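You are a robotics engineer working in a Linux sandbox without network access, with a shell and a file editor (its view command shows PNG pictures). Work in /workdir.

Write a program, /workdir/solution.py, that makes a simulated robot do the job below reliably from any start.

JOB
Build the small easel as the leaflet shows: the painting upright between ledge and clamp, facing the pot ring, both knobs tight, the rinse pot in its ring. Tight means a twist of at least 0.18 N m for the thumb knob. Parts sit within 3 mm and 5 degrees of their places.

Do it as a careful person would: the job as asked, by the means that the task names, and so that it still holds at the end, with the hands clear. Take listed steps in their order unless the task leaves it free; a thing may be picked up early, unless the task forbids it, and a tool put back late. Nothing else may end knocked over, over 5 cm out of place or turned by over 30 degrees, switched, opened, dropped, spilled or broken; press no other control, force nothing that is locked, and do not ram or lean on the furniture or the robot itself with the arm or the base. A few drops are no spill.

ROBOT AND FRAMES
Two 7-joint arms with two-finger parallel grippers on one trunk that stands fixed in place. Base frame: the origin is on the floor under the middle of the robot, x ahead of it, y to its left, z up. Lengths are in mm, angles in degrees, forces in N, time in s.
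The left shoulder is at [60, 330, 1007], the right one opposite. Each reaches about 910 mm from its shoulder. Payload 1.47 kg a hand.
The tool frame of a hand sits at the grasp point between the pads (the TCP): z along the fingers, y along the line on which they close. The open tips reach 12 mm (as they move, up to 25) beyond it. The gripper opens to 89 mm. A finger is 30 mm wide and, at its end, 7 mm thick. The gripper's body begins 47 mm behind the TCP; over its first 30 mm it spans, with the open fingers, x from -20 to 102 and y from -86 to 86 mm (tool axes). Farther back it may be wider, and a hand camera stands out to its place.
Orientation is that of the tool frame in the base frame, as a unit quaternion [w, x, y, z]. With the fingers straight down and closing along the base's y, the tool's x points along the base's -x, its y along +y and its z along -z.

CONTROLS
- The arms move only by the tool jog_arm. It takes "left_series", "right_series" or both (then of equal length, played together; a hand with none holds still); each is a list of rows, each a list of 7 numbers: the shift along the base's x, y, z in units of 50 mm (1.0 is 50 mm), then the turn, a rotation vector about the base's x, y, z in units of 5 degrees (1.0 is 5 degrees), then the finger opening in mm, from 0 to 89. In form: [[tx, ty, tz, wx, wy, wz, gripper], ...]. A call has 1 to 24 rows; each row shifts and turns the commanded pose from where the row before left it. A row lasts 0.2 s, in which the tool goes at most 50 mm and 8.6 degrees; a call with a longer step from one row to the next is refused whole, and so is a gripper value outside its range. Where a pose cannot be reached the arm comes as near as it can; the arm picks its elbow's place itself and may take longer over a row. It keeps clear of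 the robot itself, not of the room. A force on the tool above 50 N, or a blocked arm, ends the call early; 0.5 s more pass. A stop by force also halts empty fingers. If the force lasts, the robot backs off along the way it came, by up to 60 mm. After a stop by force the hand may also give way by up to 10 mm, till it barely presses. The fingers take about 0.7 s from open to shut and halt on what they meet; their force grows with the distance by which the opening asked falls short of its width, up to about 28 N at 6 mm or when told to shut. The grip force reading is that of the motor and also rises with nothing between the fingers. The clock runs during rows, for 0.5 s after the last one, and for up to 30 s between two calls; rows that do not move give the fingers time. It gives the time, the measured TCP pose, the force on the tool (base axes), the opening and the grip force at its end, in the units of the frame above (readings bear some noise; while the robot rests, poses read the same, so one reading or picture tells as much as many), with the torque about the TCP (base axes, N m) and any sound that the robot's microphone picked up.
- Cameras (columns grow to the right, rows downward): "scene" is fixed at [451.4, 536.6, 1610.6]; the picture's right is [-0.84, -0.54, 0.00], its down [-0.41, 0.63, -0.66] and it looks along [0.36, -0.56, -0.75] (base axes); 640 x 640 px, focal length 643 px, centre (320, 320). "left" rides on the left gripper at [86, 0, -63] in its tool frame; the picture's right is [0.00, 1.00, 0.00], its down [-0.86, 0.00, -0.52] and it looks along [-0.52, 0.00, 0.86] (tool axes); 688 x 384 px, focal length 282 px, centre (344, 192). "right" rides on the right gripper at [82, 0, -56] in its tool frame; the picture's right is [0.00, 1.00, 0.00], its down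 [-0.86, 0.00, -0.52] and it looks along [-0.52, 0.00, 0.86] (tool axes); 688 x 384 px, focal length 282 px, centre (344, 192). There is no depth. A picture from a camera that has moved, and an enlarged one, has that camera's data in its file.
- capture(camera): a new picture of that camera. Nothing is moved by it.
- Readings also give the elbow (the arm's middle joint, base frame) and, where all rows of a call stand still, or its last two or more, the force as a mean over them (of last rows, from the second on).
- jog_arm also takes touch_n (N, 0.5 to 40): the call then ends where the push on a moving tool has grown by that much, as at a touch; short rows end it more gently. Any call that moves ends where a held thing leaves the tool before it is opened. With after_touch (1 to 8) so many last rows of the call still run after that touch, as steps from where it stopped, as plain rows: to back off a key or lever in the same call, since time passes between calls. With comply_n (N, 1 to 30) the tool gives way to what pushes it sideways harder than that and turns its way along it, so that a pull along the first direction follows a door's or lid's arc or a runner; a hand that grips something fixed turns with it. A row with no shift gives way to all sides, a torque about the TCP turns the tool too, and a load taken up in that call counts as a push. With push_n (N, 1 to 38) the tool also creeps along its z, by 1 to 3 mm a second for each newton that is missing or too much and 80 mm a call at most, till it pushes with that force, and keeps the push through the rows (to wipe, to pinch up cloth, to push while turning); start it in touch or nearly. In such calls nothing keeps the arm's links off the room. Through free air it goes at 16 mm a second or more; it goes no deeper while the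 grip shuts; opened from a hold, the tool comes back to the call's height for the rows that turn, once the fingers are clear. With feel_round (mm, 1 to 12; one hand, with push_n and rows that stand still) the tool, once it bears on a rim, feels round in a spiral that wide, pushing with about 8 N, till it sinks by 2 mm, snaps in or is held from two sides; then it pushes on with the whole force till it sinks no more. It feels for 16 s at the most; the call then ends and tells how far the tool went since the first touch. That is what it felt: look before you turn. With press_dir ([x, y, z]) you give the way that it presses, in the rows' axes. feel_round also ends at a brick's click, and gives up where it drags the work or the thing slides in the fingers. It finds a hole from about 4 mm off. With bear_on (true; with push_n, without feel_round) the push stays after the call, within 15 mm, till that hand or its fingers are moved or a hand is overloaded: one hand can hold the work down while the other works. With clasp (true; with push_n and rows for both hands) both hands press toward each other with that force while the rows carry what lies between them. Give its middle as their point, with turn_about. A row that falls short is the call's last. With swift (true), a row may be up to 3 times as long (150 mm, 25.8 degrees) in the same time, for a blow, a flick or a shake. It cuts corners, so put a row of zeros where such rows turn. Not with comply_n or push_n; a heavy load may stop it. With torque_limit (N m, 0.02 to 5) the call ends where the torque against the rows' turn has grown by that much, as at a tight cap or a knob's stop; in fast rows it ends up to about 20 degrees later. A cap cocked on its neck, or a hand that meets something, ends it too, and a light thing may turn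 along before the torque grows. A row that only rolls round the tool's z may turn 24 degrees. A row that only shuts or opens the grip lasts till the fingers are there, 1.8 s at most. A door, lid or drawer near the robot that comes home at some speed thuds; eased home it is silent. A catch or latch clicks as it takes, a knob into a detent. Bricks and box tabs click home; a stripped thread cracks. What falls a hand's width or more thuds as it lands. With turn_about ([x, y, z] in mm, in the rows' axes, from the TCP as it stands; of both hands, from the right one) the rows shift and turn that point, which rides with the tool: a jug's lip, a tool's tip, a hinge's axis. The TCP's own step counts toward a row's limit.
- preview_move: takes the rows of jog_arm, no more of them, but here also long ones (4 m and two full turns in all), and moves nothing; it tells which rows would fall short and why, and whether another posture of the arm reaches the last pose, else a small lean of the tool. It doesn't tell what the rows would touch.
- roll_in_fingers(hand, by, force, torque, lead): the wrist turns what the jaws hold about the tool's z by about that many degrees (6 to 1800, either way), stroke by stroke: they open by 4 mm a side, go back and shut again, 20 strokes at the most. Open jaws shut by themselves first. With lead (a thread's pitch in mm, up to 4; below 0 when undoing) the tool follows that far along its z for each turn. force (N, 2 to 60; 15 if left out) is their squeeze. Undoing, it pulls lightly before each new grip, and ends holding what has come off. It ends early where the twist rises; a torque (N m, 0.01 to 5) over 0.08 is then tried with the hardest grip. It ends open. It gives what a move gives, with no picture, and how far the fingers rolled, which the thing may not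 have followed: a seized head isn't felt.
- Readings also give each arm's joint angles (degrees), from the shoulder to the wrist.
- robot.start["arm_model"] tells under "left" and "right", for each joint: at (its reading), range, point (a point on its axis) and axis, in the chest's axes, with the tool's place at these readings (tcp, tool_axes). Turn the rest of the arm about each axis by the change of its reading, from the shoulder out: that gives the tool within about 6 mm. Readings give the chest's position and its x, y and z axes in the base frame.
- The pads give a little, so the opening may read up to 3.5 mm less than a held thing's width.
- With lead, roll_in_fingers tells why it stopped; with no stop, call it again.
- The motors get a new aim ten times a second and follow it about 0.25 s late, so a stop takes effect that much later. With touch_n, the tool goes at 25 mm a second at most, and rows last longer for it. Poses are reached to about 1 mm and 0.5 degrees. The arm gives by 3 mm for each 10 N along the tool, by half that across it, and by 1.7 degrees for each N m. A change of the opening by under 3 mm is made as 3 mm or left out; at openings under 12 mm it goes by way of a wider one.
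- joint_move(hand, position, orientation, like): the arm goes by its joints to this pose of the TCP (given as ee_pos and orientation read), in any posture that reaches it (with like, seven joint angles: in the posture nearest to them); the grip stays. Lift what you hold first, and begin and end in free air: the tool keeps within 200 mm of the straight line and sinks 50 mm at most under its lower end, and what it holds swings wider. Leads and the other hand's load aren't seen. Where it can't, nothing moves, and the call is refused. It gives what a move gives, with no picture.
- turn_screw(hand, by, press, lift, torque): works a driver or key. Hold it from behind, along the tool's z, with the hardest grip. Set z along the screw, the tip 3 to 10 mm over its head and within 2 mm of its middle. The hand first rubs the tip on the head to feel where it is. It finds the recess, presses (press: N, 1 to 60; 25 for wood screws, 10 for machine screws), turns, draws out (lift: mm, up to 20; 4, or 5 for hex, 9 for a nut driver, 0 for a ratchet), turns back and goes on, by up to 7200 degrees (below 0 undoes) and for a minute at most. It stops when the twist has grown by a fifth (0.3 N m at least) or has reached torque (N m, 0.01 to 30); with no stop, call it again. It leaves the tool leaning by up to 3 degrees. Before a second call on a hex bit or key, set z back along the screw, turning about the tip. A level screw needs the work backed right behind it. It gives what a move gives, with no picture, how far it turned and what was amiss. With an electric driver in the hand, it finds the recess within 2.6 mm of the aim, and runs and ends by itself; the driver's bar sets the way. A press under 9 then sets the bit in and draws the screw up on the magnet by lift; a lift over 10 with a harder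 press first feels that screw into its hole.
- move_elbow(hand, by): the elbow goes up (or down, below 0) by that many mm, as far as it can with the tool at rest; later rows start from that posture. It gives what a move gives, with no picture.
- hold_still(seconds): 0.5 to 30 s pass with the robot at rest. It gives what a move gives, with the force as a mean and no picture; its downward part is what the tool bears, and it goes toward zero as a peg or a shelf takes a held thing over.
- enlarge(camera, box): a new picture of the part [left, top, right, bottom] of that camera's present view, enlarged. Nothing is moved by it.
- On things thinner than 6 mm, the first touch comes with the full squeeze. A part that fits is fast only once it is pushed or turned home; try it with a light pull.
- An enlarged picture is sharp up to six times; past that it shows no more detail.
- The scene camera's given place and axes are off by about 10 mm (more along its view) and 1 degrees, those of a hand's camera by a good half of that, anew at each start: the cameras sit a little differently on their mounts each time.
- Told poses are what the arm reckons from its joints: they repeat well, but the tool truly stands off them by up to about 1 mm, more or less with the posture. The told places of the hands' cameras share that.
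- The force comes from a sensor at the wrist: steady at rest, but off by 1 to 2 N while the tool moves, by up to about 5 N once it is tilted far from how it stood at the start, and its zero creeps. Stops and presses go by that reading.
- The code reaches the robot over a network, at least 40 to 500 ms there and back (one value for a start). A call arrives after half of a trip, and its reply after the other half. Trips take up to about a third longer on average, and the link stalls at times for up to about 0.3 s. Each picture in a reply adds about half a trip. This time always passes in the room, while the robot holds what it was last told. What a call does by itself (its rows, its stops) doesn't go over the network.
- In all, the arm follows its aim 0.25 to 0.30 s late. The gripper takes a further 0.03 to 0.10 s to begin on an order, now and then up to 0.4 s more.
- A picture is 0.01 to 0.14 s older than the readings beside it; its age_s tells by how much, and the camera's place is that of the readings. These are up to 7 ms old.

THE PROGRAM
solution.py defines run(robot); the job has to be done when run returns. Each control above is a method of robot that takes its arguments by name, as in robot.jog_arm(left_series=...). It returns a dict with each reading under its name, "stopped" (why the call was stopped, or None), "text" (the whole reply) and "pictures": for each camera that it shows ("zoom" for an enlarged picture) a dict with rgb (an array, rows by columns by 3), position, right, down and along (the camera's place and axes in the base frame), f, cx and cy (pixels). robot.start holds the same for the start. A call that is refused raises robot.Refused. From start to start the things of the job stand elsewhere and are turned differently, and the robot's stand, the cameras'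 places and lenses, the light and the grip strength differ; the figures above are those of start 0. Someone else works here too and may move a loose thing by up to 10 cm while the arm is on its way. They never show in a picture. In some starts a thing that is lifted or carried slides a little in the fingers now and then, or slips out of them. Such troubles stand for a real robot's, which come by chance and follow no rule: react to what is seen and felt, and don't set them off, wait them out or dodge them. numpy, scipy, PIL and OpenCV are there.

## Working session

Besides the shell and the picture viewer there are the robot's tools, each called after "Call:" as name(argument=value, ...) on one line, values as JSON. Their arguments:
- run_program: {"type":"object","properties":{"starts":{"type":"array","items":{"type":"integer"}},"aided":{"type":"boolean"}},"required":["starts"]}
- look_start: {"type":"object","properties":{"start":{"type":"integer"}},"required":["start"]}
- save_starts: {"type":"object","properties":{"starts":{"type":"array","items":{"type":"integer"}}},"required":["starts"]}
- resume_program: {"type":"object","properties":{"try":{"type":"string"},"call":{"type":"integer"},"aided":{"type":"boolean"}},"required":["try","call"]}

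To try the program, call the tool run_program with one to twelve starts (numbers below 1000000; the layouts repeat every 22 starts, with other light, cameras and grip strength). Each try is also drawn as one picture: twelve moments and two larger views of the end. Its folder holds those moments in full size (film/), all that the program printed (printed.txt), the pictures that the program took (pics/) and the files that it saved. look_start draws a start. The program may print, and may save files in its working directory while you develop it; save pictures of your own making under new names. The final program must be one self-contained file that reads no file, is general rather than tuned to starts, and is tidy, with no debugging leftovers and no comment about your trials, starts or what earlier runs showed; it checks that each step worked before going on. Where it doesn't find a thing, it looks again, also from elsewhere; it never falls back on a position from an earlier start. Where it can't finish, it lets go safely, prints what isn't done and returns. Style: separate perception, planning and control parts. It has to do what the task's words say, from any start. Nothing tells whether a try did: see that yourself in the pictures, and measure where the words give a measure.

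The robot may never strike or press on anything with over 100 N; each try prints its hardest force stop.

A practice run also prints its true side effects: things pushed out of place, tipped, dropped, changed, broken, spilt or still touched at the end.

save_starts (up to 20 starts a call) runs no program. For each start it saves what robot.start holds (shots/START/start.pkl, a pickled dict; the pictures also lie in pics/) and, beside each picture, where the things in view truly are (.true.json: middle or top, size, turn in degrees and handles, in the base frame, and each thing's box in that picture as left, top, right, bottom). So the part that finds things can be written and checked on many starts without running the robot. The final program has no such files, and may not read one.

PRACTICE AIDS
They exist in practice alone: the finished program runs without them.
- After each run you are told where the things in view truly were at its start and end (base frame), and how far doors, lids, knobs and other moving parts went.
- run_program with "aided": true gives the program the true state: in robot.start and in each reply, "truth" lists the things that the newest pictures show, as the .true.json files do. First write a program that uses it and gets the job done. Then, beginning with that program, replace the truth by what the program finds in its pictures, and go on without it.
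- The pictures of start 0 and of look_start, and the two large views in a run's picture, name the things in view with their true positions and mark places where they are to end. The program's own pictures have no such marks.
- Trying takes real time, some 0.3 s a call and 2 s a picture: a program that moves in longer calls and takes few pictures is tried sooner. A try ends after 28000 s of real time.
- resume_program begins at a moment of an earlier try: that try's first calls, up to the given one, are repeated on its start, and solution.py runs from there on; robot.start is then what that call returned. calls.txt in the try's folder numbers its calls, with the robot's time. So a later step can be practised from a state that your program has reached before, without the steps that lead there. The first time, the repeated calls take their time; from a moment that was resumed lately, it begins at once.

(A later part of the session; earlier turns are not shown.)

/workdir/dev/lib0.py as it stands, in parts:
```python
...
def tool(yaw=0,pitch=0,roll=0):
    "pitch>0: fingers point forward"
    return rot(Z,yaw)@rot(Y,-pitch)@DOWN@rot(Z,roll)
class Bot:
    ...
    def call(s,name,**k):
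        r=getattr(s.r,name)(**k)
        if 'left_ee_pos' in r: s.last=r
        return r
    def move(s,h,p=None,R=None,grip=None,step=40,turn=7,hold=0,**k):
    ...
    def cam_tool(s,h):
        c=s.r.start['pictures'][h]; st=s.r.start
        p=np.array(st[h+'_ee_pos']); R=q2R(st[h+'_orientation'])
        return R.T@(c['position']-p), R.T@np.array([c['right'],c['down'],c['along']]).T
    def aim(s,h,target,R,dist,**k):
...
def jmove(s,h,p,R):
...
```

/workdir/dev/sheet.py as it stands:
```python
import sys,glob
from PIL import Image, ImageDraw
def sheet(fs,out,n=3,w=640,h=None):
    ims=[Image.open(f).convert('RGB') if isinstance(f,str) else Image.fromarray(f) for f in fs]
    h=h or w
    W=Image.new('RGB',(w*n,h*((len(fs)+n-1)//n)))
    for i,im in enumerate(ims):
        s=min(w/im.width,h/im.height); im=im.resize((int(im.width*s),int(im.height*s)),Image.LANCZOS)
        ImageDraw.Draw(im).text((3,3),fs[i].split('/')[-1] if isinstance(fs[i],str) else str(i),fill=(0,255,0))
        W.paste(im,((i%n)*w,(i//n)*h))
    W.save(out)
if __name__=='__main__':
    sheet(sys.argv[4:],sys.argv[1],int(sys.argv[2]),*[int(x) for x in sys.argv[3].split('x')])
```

View /workdir/pics/a.png

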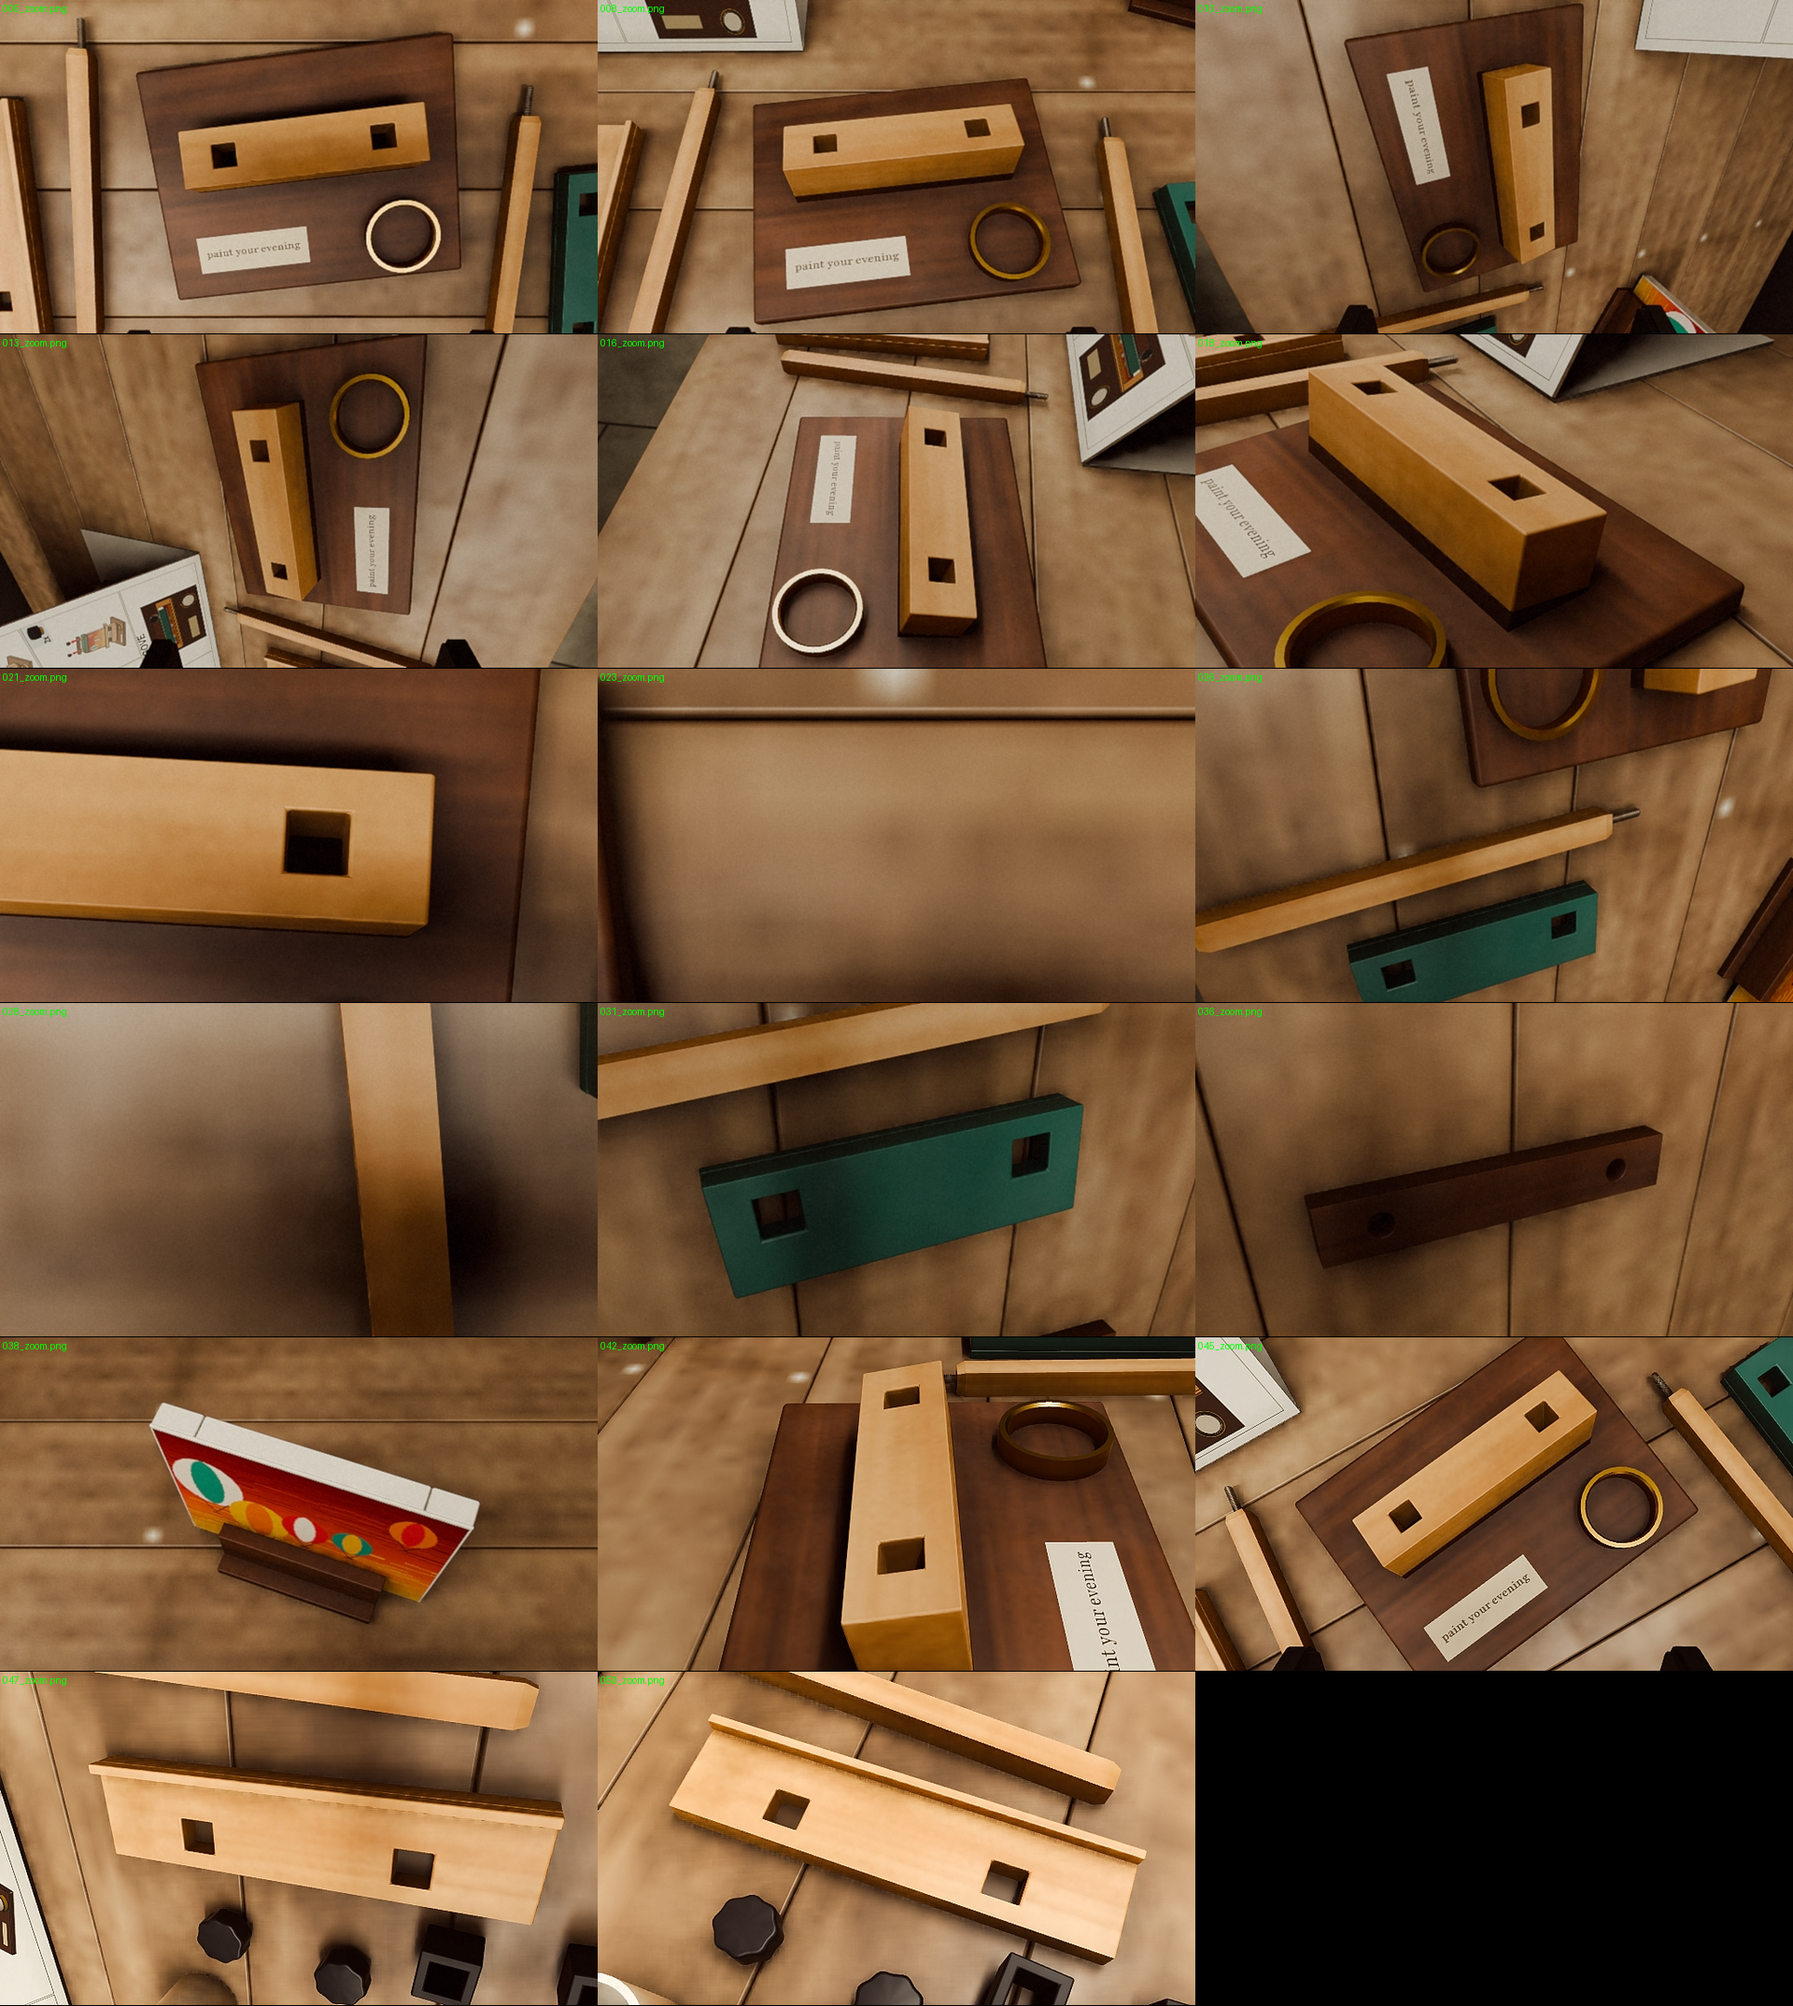

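```bash
cd /workdir/dev
cat > vis0.py <<'EOF'
import numpy as np, cv2
from scipy.spatial.transform import Rotation as Rot
def unit(v):
    v=np.asarray(v,float); return v/np.linalg.norm(v,axis=-1,keepdims=True)
def rot(axis,deg): return Rot.from_rotvec(unit(axis)*np.radians(deg)).as_matrix()
X,Y,Z=np.eye(3)
def pose(p=(0,0,0),R=np.eye(3)):
    T=np.eye(4); T[:3,:3]=R; T[:3,3]=p; return T
def inv(T): return pose(-T[:3,:3].T@T[:3,3],T[:3,:3].T)
def apply(T,P): return np.asarray(P,float)@T[:3,:3].T+T[:3,3]
def twist(v): return pose(v[:3],Rot.from_rotvec(np.radians(v[3:6])).as_matrix())
class Shape:
    def __init__(s): s.solids=[]; s.E=[]
    def edge(s,a,b,n1,n2,n=8,trim=.1):
        a,b=np.array(a,float),np.array(b,float)
        for t in np.linspace(trim,1-trim,n): s.E.append(np.r_[a+(b-a)*t,unit(b-a),n1,n2])
    def box(s,lo,hi,T=np.eye(4),n=(16,8,4),bottom=True):
        lo,hi=np.array(lo,float),np.array(hi,float); R=T[:3,:3]
        A=np.vstack([R.T,-R.T]); s.solids.append((A,np.r_[hi,-lo]+A@T[:3,3]))
        for k in range(3):
            i,j=(k+1)%3,(k+2)%3
            for si in(0,1):
                for sj in(0,1):
                    a=lo.copy(); a[i]=(lo,hi)[si][i]; a[j]=(lo,hi)[sj][j]; b=a.copy(); b[k]=hi[k]
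                    if not bottom and k!=2 and a[2]==lo[2]: continue
                    s.edge(apply(T,a),apply(T,b),R[:,i]*(2*si-1),R[:,j]*(2*sj-1),n[k])
    def rect(s,c,w,h,T=np.eye(4),n=5,up=1):
        C=[apply(T,np.add(c,[i*w/2,j*h/2,0])) for i,j in((-1,-1),(1,-1),(1,1),(-1,1))]
        for k in range(4): s.edge(C[k],C[(k+1)%4],T[:3,2]*up,T[:3,2]*up,n,.2)
    def circle(s,c,r,n=24,wall=0,up=1):
        for a in np.arange(n)*2*np.pi/n:
            d=np.array([np.cos(a),np.sin(a),0]); s.E.append(np.r_[c+r*d,-d[1],d[0],0,Z*up,d*wall if wall else Z*up])
    def done(s): s.E=np.array(s.E); return s
class View:
    def __init__(s,pic):
        s.rgb=pic['rgb']; s.f,s.c=pic['f'],np.array([pic['cx'],pic['cy']])-.5
        R=np.array([pic['right'],pic['down'],pic['along']]).T; u,_,vt=np.linalg.svd(R)
        s.told=pose(pic['position'],u@vt)
        s.img=cv2.GaussianBlur(np.sqrt(s.rgb.astype(np.float32)+8),(0,0),.8)
    def proj(s,Pc): return Pc[...,:2]/Pc[...,2:]*s.f+s.c
def visible(shape,C):
    E=shape.E; P=E[:,:3]; d=unit(C-P)
    ok=np.maximum((E[:,6:9]*d).sum(1),(E[:,9:12]*d).sum(1))>.12
    for A,b in shape.solids:
        den=d@A.T; num=b-.3-P@A.T
        t=num/np.where(abs(den)<1e-9,1e-9,den)
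        ok&=~(np.where(den<0,t,0).max(1).clip(0)<np.where(den>=0,t,1e9).min(1))
    return ok
def search(v,shape,Tc,rng):
    idx=np.flatnonzero(visible(shape,inv(Tc)[:3,3])); E=shape.E[idx]
    u=v.proj(apply(Tc,E[:,:3])); t=unit(v.proj(apply(Tc,E[:,:3]+E[:,3:6]))-u); n=np.c_[-t[:,1],t[:,0]]
    H,W=v.rgb.shape[:2]; ok=(u>3).all(1)&(u<[W-4,H-4]).all(1); idx,u,t,n=idx[ok],u[ok],t[ok],n[ok]
    if not len(idx): return idx,u,n,np.zeros(0)
    s=np.arange(-rng-1,rng+1.1,.5); prof=0
    for k in(-2,0,2):
        m=(u[:,None]+n[:,None]*s[None,:,None]+k*t[:,None]).astype(np.float32)
        prof=prof+cv2.remap(v.img,m[...,0],m[...,1],cv2.INTER_LINEAR,borderMode=cv2.BORDER_REPLICATE)/3
    g=np.linalg.norm(prof[:,2:]-prof[:,:-2],axis=2); s=s[1:-1]
    pk=(g[:,1:-1]>=g[:,:-2])&(g[:,1:-1]>g[:,2:]); sc=pk*np.minimum(g[:,1:-1],1.5)*np.exp(-.5*(s[1:-1]/rng*1.3)**2)
    k=sc.argmax(1)+1; r=np.arange(len(k)); a,b,c=g[r,k-1],g[r,k],g[r,k+1]
    off=s[k]+.25*(a-c)/np.minimum(a-2*b+c,-1e-6)
    w=np.clip((b-.12)/.3,0,1)*(sc.max(1)>0)
    return idx,u+n*np.clip(off,-rng,rng)[:,None],n,w
def fit(model,x0,prior,ranges):
    "model(x) -> list of (view, shape, T cam<-obj)"
    x=np.array(x0,float); x0=x.copy()
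    for rng in ranges:
        obs=[search(v,sh,T,rng) for v,sh,T in model(x)]
        def res(x): return np.concatenate([((v.proj(apply(T,sh.E[o[0],:3]))-o[1])*o[2]).sum(1) for (v,sh,T),o in zip(model(x),obs)])
        w0=np.concatenate([o[3] for o in obs]); r=res(x)
        J=np.array([(res(x+.01*e)-r)/.01 for e in np.eye(len(x))]).T; dx=np.zeros(len(x))
        for it in range(8):
            w=w0/(1+((r+J@dx)/max(.5,rng/5))**2)
            dx=-np.linalg.solve(J.T@(J*w[:,None])+np.diag(1/prior**2),J.T@(w*r)+(x-x0)/prior**2)
        x+=dx
    r=r+J@dx
    return x,r,w0,obs
def draw(v,sh,T,im=None,col=(0,255,0)):
    im=np.ascontiguousarray(v.rgb.copy()) if im is None else im
    for u in v.proj(apply(T,sh.E[visible(sh,inv(T)[:3,3]),:3])):
        if abs(u).max()<5000: cv2.circle(im,(int(round(u[0])),int(round(u[1]))),1,col,-1)
    return im
EOF
cat > m1.py <<'EOF'
from vis0 import *
import pickle,sys
from sheet import sheet
np.set_printoptions(precision=2,suppress=True,linewidth=170)
S=[s for s in pickle.load(open('../runs/005_start0/shots.pkl','rb')) if s['tag']=='base']
V=[(s['h'],View(s['zoom'])) for s in S]
def hit(v,u,z):
    d=v.told[:3,:3]@np.r_[(np.array(u)-v.c)/v.f,1]; p=v.told[:3,3]; return p+d*(z-p[2])/d[2]
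B=pose([721,-96,740],rot(Z,-83)); k=688/607
for nm,u,z in [('hl',(227,157),795),('hr',(388,137),795),('c',(182,133),792),('c',(431,103),792),('c',(437,163),798),('c',(188,191),798),('ring',(409,239),764),('ringe',(447,239),764),('l',(199,242),752),('l',(315,265),752),('p',(139,73),752),('p',(467,272),752)]:
    print(nm,apply(inv(B),hit(V[0][1],np.array(u)*k,z)))
EOF
python3 m1.py
```

```text
hl [-47.7   15.17  55.  ]
hr [53.37 14.81 55.  ]
c [-73.86  33.3   52.  ]
c [82.02 31.93 52.  ]
c [81.62 -4.66 58.  ]
c [-74.9   -2.59  58.  ]
ring [ 68.92 -59.16  24.  ]
ringe [ 96.43 -62.59  24.  ]
l [-87.08 -44.65  12.  ]
l [ -1.57 -73.63  12.  ]
p [-107.68   80.51   12.  ]
p [114.32 -93.75  12.  ]
```

```bash
cd /workdir/dev; cat >> m1.py <<'EOF'
for s in S[:3]: print({k:v for k,v in s['zoom'].items() if k!='rgb'}, s['pose'][0])
sh=Shape(); sh.box([-120,-92.5,0],[120,92.5,12]); sh.box([-80,-5,12],[80,33,55]); sh.done()
sheet([draw(v,sh,inv(v.told)@B) for h,v in V[:6]],'../pics/a.png',2,688,384)
EOF
python3 m1.py | tail -3
```

```text
{'position': array([ 733.8,  -94.7, 1053.7]), 'right': array([-0., -1., -0.]), 'down': array([-0.98,  0.  ,  0.2 ]), 'along': array([-0.2 ,  0.  , -0.98]), 'f': 460.2, 'cx': 344.0, 'cy': 264.7, 'age_s': 0.022} [676.1 -94.1 974. ]
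{'position': array([ 591.7,  -94.3, 1023.7]), 'right': array([-0., -1.,  0.]), 'down': array([-0.95,  0.  , -0.32]), 'along': array([ 0.32, -0.  , -0.95]), 'f': 462.1, 'cx': 347.3, 'cy': 260.9, 'age_s': 0.038} [581.9 -95.2 925.1]
{'position': array([ 631.8,   11.5, 1017.7]), 'right': array([ 0.94, -0.01,  0.34]), 'down': array([-0.18, -0.86,  0.48]), 'along': array([ 0.29, -0.52, -0.81]), 'f': 394.6, 'cx': 344.7, 'cy': 252.3, 'age_s': 0.018} [650.5 -70.6 965.4]
```

View /workdir/pics/a.png

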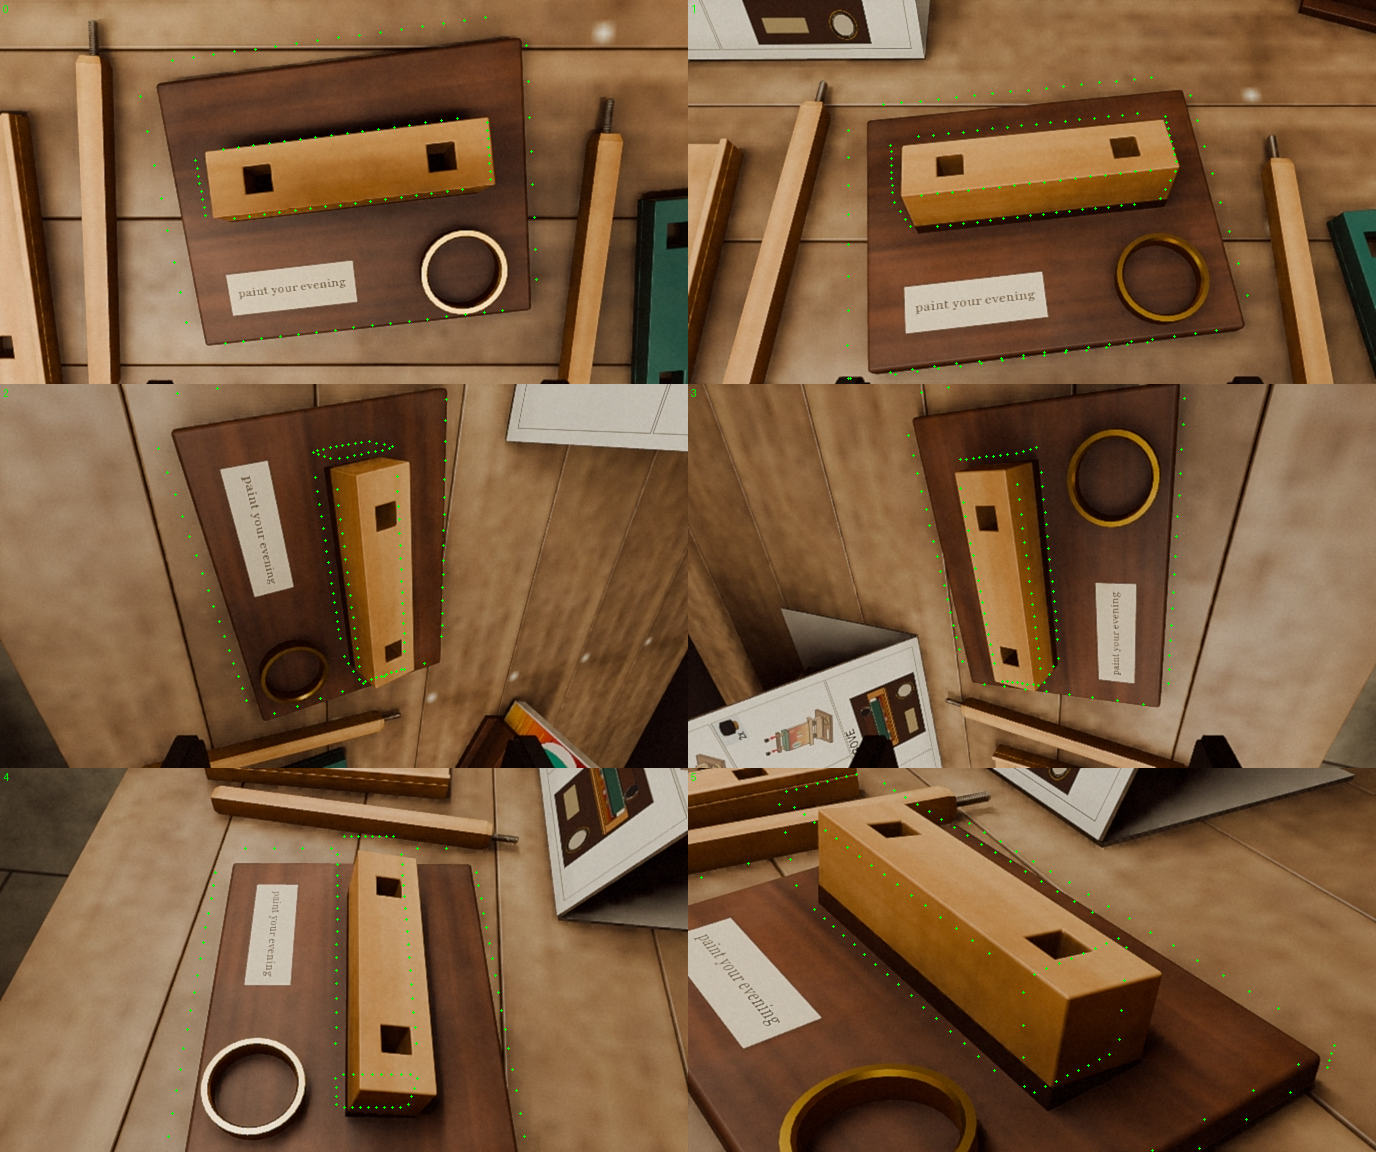

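```bash
cd /workdir/dev; cat > m2.py <<'EOF'
from vis0 import *
import pickle,sys
from sheet import sheet
np.set_printoptions(precision=2,suppress=True,linewidth=170)
S=[s for s in pickle.load(open('../runs/005_start0/shots.pkl','rb')) if s['tag']=='base']
S4=pickle.load(open('../runs/004_start0/shots.pkl','rb'))
V=[(s['h'],View(s['zoom'])) for s in S+S4[:3]]
G=dict(pw=220,pd=170,ph=10,bw=154,bd=38,by=20,bz=54,tilt=8,bh=38,hs=50,hw=17,hy=0,rx=66,ry=-52,ro=28,ri=24,rz=22,lx=-50,ly=-54,lw=80,lh=26)
names=list(G)
def mk(g):
    g=type('g',(),dict(zip(names,g))); sh=Shape()
    sh.box([-g.pw/2,-g.pd/2,0],[g.pw/2,g.pd/2,g.ph],n=(20,16,0),bottom=False)
    T=pose([0,g.by,g.bz],rot(X,-g.tilt))
    sh.box([-g.bw/2,-g.bd/2,-g.bh],[g.bw/2,g.bd/2,0],T,n=(20,8,6))
    for s in(-1,1): sh.rect([s*g.hs,g.hy,0],g.hw,g.hw,T)
    sh.circle(np.array([g.rx,g.ry,g.rz]),g.ro); sh.circle(np.array([g.rx,g.ry,g.rz]),g.ri)
    sh.rect([g.lx,g.ly,g.ph],g.lw,g.lh,n=10)
    return sh.done()
cache={}
def model(x):
    k=tuple(x[15:]); 
    if k not in cache: cache[k]=mk(x[15:])
    B=pose([721+x[12],-96+x[13],740],rot(Z,-83+x[14]))
    return [(v,cache[k],inv(v.told@twist(x[:6] if h=='right' else x[6:12]))@B) for h,v in V]
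x0=np.r_[np.zeros(15),list(G.values())]
pr=np.r_[[5]*3,[.6]*3,[5]*3,[.6]*3,2,2,1,[.01]*len(G)]
x,r,w,obs=fit(model,x0,pr,[20,14,10])
pr[15:]=5
x,r,w,obs=fit(model,x,pr,[10,8,6,5,4,3,3])
print(x[:6],x[6:12],x[12:15]); print({n:round(v,2) for n,v in zip(names,x[15:].tolist())}); print(np.median(abs(r[w>0])))
i=0
for o in obs: print(round(np.median(abs(r[i:i+len(o[0])])),2),end=' '); i+=len(o[0])
sheet([draw(*m) for m in model(x)][1:9:1][:8:1],'../pics/a.png',2,688,384)
np.save('mount0.npy',x[:12])
EOF
time python3 m2.py
```

```text
[ -3.68  -6.38 -21.81  -0.36   0.03   0.19] [-1.41  1.47  0.55  0.09 -0.1   0.28] [ 0.14 -0.87 -0.59]
{'pw': 238.03, 'pd': 182.15, 'ph': 15.71, 'bw': 169.48, 'bd': 39.72, 'by': 23.51, 'bz': 53.58, 'tilt': 9.35, 'bh': 38.0, 'hs': 54.99, 'hw': 16.43, 'hy': 0.03, 'rx': 69.18, 'ry': -55.85, 'ro': 28.79, 'ri': 27.44, 'rz': 19.89, 'lx': -50.07, 'ly': -55.15, 'lw': 90.45, 'lh': 30.47}
0.4091251562098011
0.42 0.24 0.79 0.47 0.29 0.61 0.4 0.77 0.48 0.24 0.35 0.53 
real	0m3.311s
user	0m4.409s
sys	0m0.151s
```

View /workdir/pics/a.png

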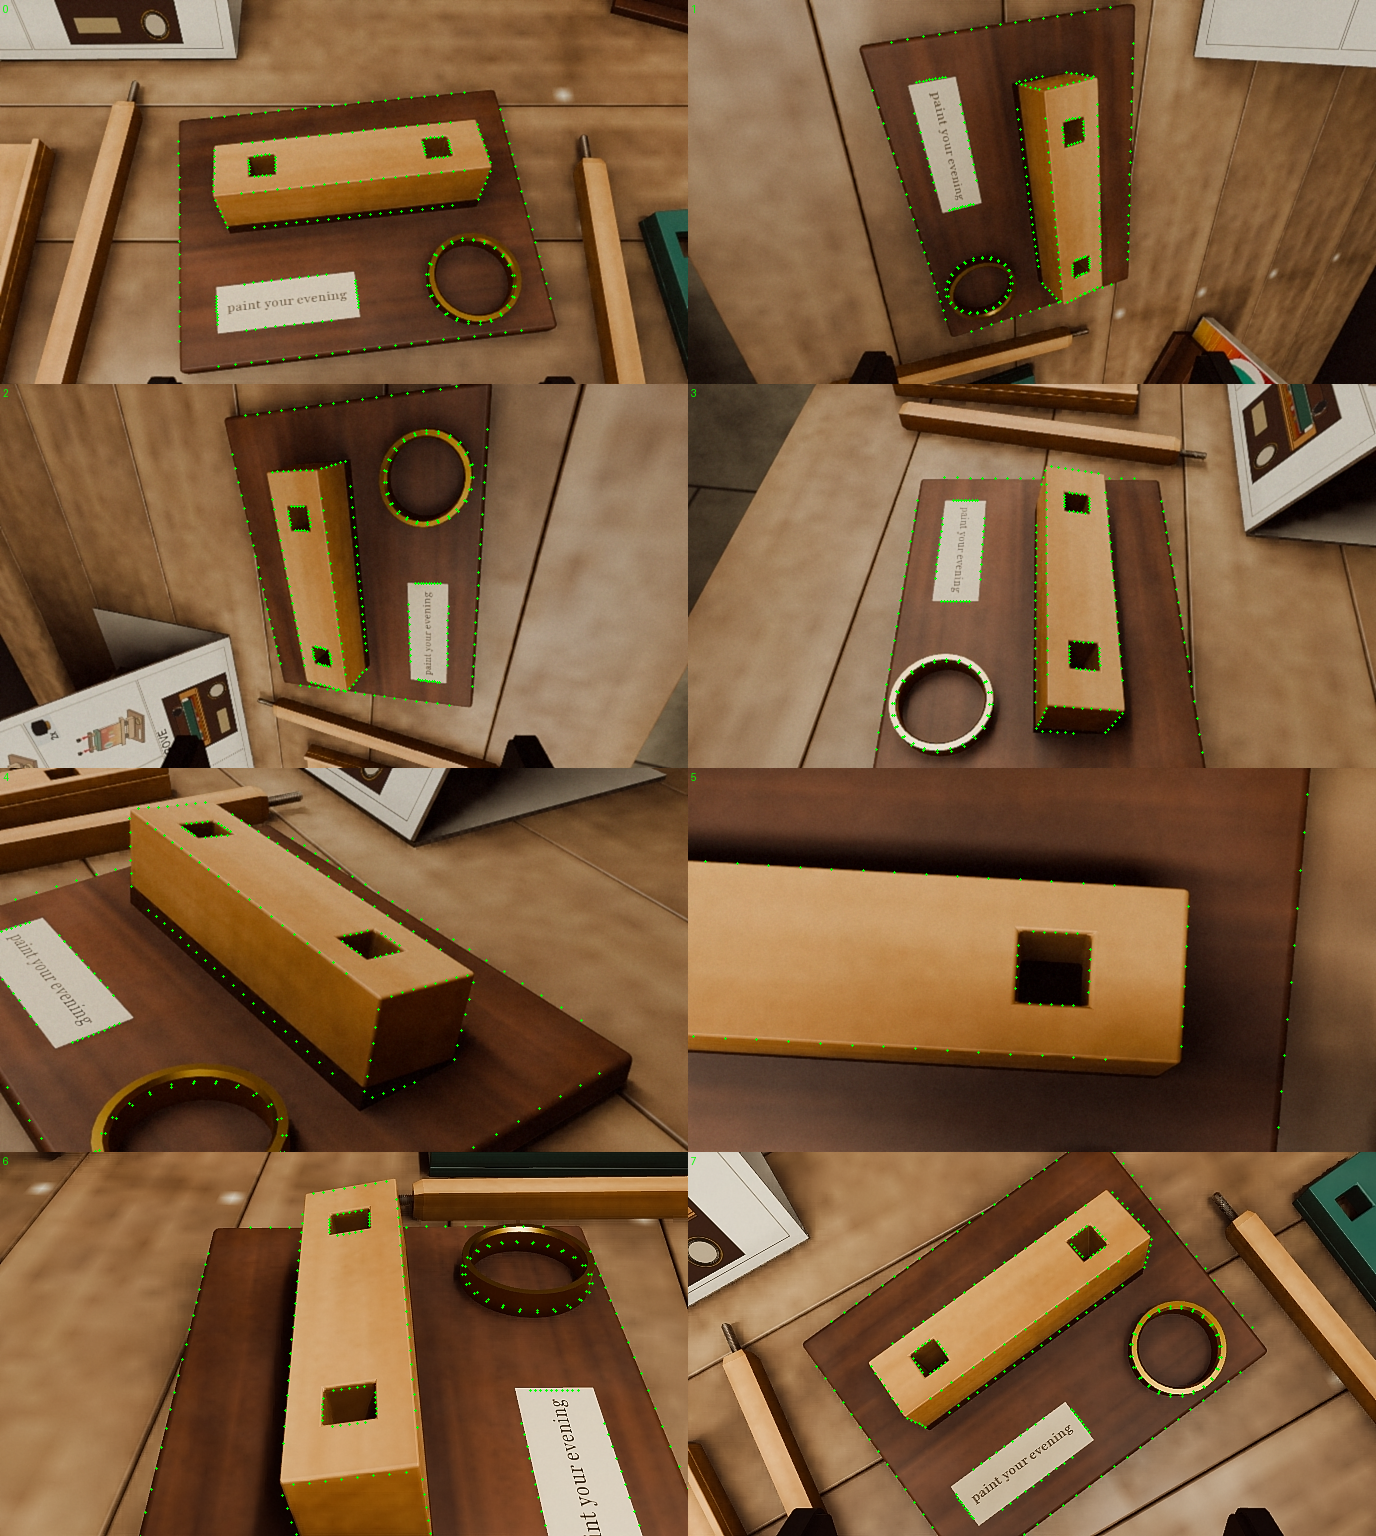

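```bash
cd /workdir/dev; cat > m2.py <<'EOF'
from vis0 import *
import pickle,sys
from sheet import sheet
np.set_printoptions(precision=2,suppress=True,linewidth=170)
S=[s for s in pickle.load(open('../runs/005_start0/shots.pkl','rb')) if s['tag']=='base']
S4=pickle.load(open('../runs/004_start0/shots.pkl','rb'))
V=[(s['h'],View(s['zoom'])) for s in S+S4[:3]]+[(s['h'],View(s['pic'])) for s in S4[:3]]
G=dict(pw=240,pd=185,ph=16,bw=170,bd=40,by=23.5,bz=54,tilt=10,bh=32,hs=55,hw=17,hy=0,rx=70,ry=-55,ro=29,ri=25,rz=28,lx=-50,ly=-55,lw=90,lh=30,lz=16)
names=list(G)
def mk(g):
    g=type('g',(),dict(zip(names,g))); sh=Shape()
    sh.box([-g.pw/2,-g.pd/2,0],[g.pw/2,g.pd/2,g.ph],n=(20,16,0),bottom=False)
    T=pose([0,g.by,g.bz],rot(X,-g.tilt))
    sh.box([-g.bw/2,-g.bd/2,-g.bh],[g.bw/2,g.bd/2,0],T,n=(20,8,6))
    for s in(-1,1): sh.rect([s*g.hs,g.hy,0],g.hw,g.hw,T)
    sh.circle(np.array([g.rx,g.ry,g.rz]),g.ro); sh.circle(np.array([g.rx,g.ry,g.rz]),g.ri)
    sh.rect([g.lx,g.ly,g.lz],g.lw,g.lh,n=10)
    return sh.done()
cache={}
K=np.zeros(4)
def proj(s,Pc):
    m=Pc[...,:2]/Pc[...,2:]; k=K[:2] if s.h=='right' else K[2:]
    return m*(1+k[0]/100+k[1]/100*(m*m).sum(-1,keepdims=True))*s.f+s.c
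View.proj=proj
for h,v in V: v.h=h
n=len(G)
def model(x):
    k=tuple(x[15:15+n]); K[:]=x[15+n:19+n]
    if k not in cache: cache[k]=mk(k)
    B=pose([721+x[12],-96+x[13],740],rot(Z,-83+x[14]))
    return [(v,cache[k],inv(pose(x[19+n+3*i:22+n+3*i])@v.told@twist(x[:6] if h=='right' else x[6:12]))@B) for i,(h,v) in enumerate(V)]
for pk,pp in((.001,.001),(2,.001),(.001,.1),(2,.1)):
    x0=np.r_[np.load('mount0.npy'),np.zeros(3),list(G.values()),np.zeros(4+3*len(V))]
    pr=np.r_[[5]*3,[.6]*3,[5]*3,[.6]*3,2,2,1,[2]*len(G),[pk]*4,[pp]*3*len(V)]
    x,r,w,obs=fit(model,x0,pr,[5,4,3,3,2.5])
    print(x[:6],x[6:12],x[12:15],K); print({n:round(v,2) for n,v in zip(names,x[15:].tolist())}); print(np.median(abs(r[w>0])))
    if pp>.01: print(x[19+n:].reshape(-1,3).T)
np.save('mount0b.npy',x[:12])
EOF
time python3 m2.py
```

```text
[ -3.75  -6.36 -22.3   -0.36   0.03   0.26] [-0.86 -0.3  -0.19 -0.29 -0.22  0.41] [ 0.29 -0.77 -0.68] [-0. -0.  0. -0.]
{'pw': 239.24, 'pd': 182.9, 'ph': 14.69, 'bw': 169.68, 'bd': 40.04, 'by': 23.38, 'bz': 53.61, 'tilt': 9.53, 'bh': 33.17, 'hs': 55.1, 'hw': 16.29, 'hy': 0.02, 'rx': 70.05, 'ry': -55.41, 'ro': 29.01, 'ri': 25.58, 'rz': 27.85, 'lx': -49.87, 'ly': -55.47, 'lw': 90.77, 'lh': 30.52, 'lz': 16.23}
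0.3125344988405979
[ -3.53  -6.55 -20.62  -0.4   -0.01   0.22] [ -0.97   2.94 -10.45   0.29  -0.2    0.47] [ 0.36 -0.77 -0.64] [-0.5  -0.42  3.99 -3.19]
{'pw': 239.3, 'pd': 183.08, 'ph': 14.69, 'bw': 169.59, 'bd': 40.02, 'by': 23.24, 'bz': 53.72, 'tilt': 9.51, 'bh': 33.22, 'hs': 55.02, 'hw': 16.34, 'hy': 0.09, 'rx': 70.02, 'ry': -55.47, 'ro': 29.02, 'ri': 25.59, 'rz': 27.85, 'lx': -49.92, 'ly': -55.54, 'lw': 90.79, 'lh': 30.54, 'lz': 16.19}
0.29931712544713107
[ -3.55  -6.57 -22.44  -0.41  -0.01   0.15] [ 0.03  1.08 -1.48 -0.08 -0.33  0.29] [ 0.75 -0.75 -0.55] [-0.  0.  0. -0.]
{'pw': 239.6, 'pd': 183.03, 'ph': 14.3, 'bw': 169.55, 'bd': 39.95, 'by': 22.77, 'bz': 53.91, 'tilt': 9.46, 'bh': 33.19, 'hs': 54.99, 'hw': 16.31, 'hy': 0.06, 'rx': 70.0, 'ry': -55.96, 'ro': 29.04, 'ri': 25.64, 'rz': 27.97, 'lx': -49.95, 'ly': -55.96, 'lw': 90.64, 'lh': 30.55, 'lz': 16.29}
0.20556136812482567
[[-0.2   0.04 -0.24 -0.28  0.04  0.2  -0.15  0.2   0.11  0.08  0.04  0.03  0.01  0.07  0.05]
 [ 0.09 -0.12  0.1   0.14  0.12  0.04 -0.02  0.16 -0.31  0.06 -0.01 -0.18  0.03 -0.01 -0.1 ]
 [-0.03 -0.02 -0.15 -0.1   0.1   0.23  0.01 -0.22  0.08  0.06  0.04 -0.03  0.01  0.04 -0.01]]
[ -3.48  -6.67 -21.51  -0.43  -0.02   0.14] [ 0.08  1.66 -5.97  0.04 -0.35  0.3 ] [ 0.72 -0.74 -0.55] [-0.41 -0.02  1.94 -1.3 ]
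{'pw': 239.59, 'pd': 183.08, 'ph': 14.38, 'bw': 169.6, 'bd': 39.98, 'by': 22.81, 'bz': 53.91, 'tilt': 9.48, 'bh': 33.18, 'hs': 55.0, 'hw': 16.34, 'hy': 0.08, 'rx': 70.01, 'ry': -55.89, 'ro': 29.03, 'ri': 25.63, 'rz': 27.95, 'lx': -49.93, 'ly': -55.96, 'lw': 90.67, 'lh': 30.55, 'lz': 16.31}
0.20769002676308082
[[-0.21  0.03 -0.23 -0.27  0.05  0.2  -0.11  0.19  0.07  0.08  0.04  0.03  0.01  0.07  0.05]
 [ 0.1  -0.11  0.12  0.14  0.11  0.04 -0.03  0.14 -0.28  0.06 -0.   -0.19  0.03 -0.01 -0.11]
 [-0.03 -0.03 -0.16 -0.09  0.09  0.22  0.01 -0.17  0.06  0.04  0.05 -0.02  0.    0.04 -0.01]]
real	0m4.347s
user	0m6.654s
sys	0m0.144s
```

```bash
cd /workdir/dev
cat > e3.py <<'EOF'
def run(robot):
    b=Bot(robot); out=[]
    b.jmove('right',[450,-330,1050],tool(0,10,180))
    sc=robot.start['pictures']['scene']
    p=np.array([600,200,1050.]); d=unit(p+[-80,-50,0]-sc['position']); z=unit(np.cross(Z,d)); 
    def sz(half,c):
        v=c-sc['position']; zz=v@sc['along']; u=320+sc['f']*(v@sc['right'])/zz; w=320+sc['f']*(v@sc['down'])/zz; hp=half*sc['f']/zz
        out.append(dict(pose=b.pose('left'),q=b.last['left_joint angles'],zoom=b.call('enlarge',camera='scene',box=[int(max(0,u-hp)),int(max(0,w-hp)),int(min(640,u+hp)),int(min(640,w+hp))])['pictures']['zoom']))
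    R=np.array([np.cross(d,z),d,z]).T
    for RR in (R,R@rot(Z,90)):
        b.jmove('left',p,RR); sz(200,p-z*130)
    for g in (50,28,0):
        b.move('left',grip=g,hold=4); sz(90,p-z*40)
    pickle.dump(out,open('shots.pkl','wb'))
    B=rot(Z,-83); ring=np.array([721,-96,740])+B@[70,-56,0]
    R=tool(7,15,180)
    b.jmove('right',ring+[0,0,120],R)
    b.move('right',ring+[0,0,40],R,grip=75)
    b.move('right',grip=0,hold=3)
    for i in range(4):
        b.move('right',b.pose('right')[0]+[-28,0,0],R,step=8)
    b.move('right',grip=80,hold=3)
    b.move('right',b.pose('right')[0]+[0,0,150],R)
    print([t for t in b.call('capture',camera='scene')['truth'] if 'base' in t['name']])
EOF
cat lib0.py e3.py > ../solution.py
```

```text
(no output)
```

Call:
run_program(starts=[0], aided=true)

```text
start 0: the program ran to its end; ended at 39 s after 21 calls; force stops 0; side effects: none; picture: runs/006_start0/film.png
truly, at the start (base frame, mm): easel base middle [721.0, -96.0, 769.0], turned -83.0 degrees; easel mast middle [709.0, 83.0, 748.0], turned -94.0 degrees; spacer block middle [592.0, 213.0, 753.0], turned -94.0 degrees; easel mast middle [659.0, -267.0, 748.0], turned -91.0 degrees; spacer block middle [527.0, 209.0, 753.0], turned -88.0 degrees; canvas ledge middle [670.0, 155.0, 750.0], turned 0.0 degrees; balloon painting middle [929.0, -385.0, 813.0], turned -110.0 degrees; canvas clamp middle [645.0, -334.0, 750.0], turned 5.0 degrees; head rail middle [700.0, -462.0, 747.0], turned 2.0 degrees; rinse pot middle [741.0, 288.0, 765.0], turned -65.0 degrees; thumb knob middle [716.0, 224.0, 749.0], turned -81.0 degrees; thumb knob middle [645.0, 235.0, 749.0], turned -103.0 degrees
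truly, at the end (base frame, mm): easel base middle [636.0, -111.0, 769.0], turned -99.0 degrees; easel mast middle [709.0, 83.0, 748.0], turned -94.0 degrees; spacer block middle [592.0, 213.0, 753.0], turned -94.0 degrees; easel mast middle [659.0, -267.0, 748.0], turned -91.0 degrees; spacer block middle [527.0, 209.0, 753.0], turned -88.0 degrees; canvas ledge middle [670.0, 155.0, 750.0], turned 0.0 degrees; balloon painting middle [929.0, -385.0, 813.0], turned -110.0 degrees; canvas clamp middle [645.0, -334.0, 750.0], turned 5.0 degrees; head rail middle [700.0, -462.0, 747.0], turned 2.0 degrees; rinse pot middle [741.0, 288.0, 765.0], turned -65.0 degrees; thumb knob middle [716.0, 224.0, 749.0], turned -81.0 degrees; thumb knob middle [645.0, 235.0, 749.0], turned -103.0 degrees; leaflet middle [960.0, 208.0, 873.0], turned -90.0 degrees
J right to [ 450 -330 1050] err [-0.2 -0.2 -0.2] 0.27 dq [ 0.11 -0.11 -0.07  0.16  0.07 -0.13  0.1 ] q [  3. -25.  -2. 131.  -1.  65.   1.] fk [-0.04  0.73 -0.08] None 3.7 5.5
J left to [ 600.  200. 1050.] err [ 0.7  0.2 -0.3] 0.23 dq [-7.65  0.07  7.44 -0.16  0.01 -0.48  0.4 ] q [  27.   -6.   -2.  141. -135.   55.   95.] fk [-0.1   0.23  0.54] None 9.5 9.1
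J left to [ 600.  200. 1050.] err [-0.2  0.1  0.8] 0.11 dq [-1.85 -0.13  1.74  0.04  0.01 -0.28  0.  ] q [  27.   -6.   -2.  141. -135.   55.    5.] fk [-0.08  0.42 -0.59] None 13.0 3.8
left to [ 599.8  200.1 1050.8] err [ 0.3 -0.4 -1.2] 0.0 F [0.4, -2.5, 2.7] gap 49.9 q [25.6, -5.5, -0.6, 140.6, -135.2, 54.7, 5.1]
left to [ 600.1  199.7 1049.6] err [0. 0. 0.] 0.0 F [0.3, -2.6, 2.7] gap 28.1 q [25.6, -5.5, -0.6, 140.6, -135.2, 54.7, 5.1]
left to [ 600.1  199.7 1049.6] err [0. 0. 0.] 0.0 F [0.4, -2.5, 2.7] gap 0.0 q [25.6, -5.5, -0.6, 140.6, -135.2, 54.7, 5.1]
J right to [ 673.95 -172.3   860.  ] err [-0.65 -0.1  -1.2 ] 0.29 dq [-0.45  0.1   0.5  -0.06 -0.49  0.28  0.3 ] q [ 16.  28.  -1. 102.  -3.  35.  10.] fk [-0.21 -0.4  -0.15] None 24.1 3.4
right to [ 673.95 -172.3   780.  ] err [ 0.65 -0.1   1.1 ] 0.21 F [0.0, -0.5, -0.3] gap 74.9 q [15.3, 36.6, -0.7, 103.2, -3.7, 25.3, 10.9]
right to [ 674.6 -172.4  781.1] err [-0.4 -0.8  0.2] 0.16 F [1.3, -1.5, -0.4] gap 58.1 q [15.5, 36.4, -0.9, 103.4, -3.8, 25.2, 11.2]
right to [ 646.2 -173.2  781.3] err [ 1.   2.  -0.1] 0.47 F [3.1, 0.3, -0.5] gap 58.1 q [16.8, 32.5, -1.4, 110.4, -4.3, 22.0, 12.7]
right to [ 619.2 -171.2  781.2] err [-0.1 -0.8  0.1] 0.17 F [3.0, 0.1, -0.3] gap 57.3 q [17.4, 28.7, -1.5, 116.8, -4.7, 19.8, 13.2]
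right to [ 591.1 -172.   781.3] err [-0.1  0.6  0.3] 0.53 F [2.1, 0.6, 1.0] gap 56.6 q [18.8, 24.9, -2.0, 123.0, -5.5, 17.5, 14.7]
right to [ 563.  -171.4  781.6] err [ 1.  -2.1 -0.1] 1.16 F [3.1, 0.3, 0.9] gap 56.2 q [20.3, 21.4, -2.9, 129.1, -5.8, 14.9, 17.3]
right to [ 564.  -173.5  781.5] err [-1.1  1.2 -0.3] 0.57 F [0.5, 0.0, -0.4] gap 80.0 q [20.2, 21.3, -2.7, 129.3, -5.9, 14.8, 16.9]
right to [ 562.9 -172.3  931.2] err [-1.1 -0.2  0. ] 0.36 F [-0.1, -0.5, -0.1] gap 80.0 q [19.4, 3.6, -1.2, 123.6, -4.0, 38.4, 14.0]
[{'name': 'easel base', 'centre': [636.0, -111.0, 769.0], 'size': [240.0, 185.0, 58.0], 'yaw': -99.0, 'tilt': 0, 'foot_top_z': [740.0, 798.0]}]
```

```bash
cd /workdir; d=$(ls -d runs/* | tail -1); python3 dev/sheet.py pics/a.png 3 600 $d/pics/*zoom.png $d/film/11*
```

```text
(no output)
```

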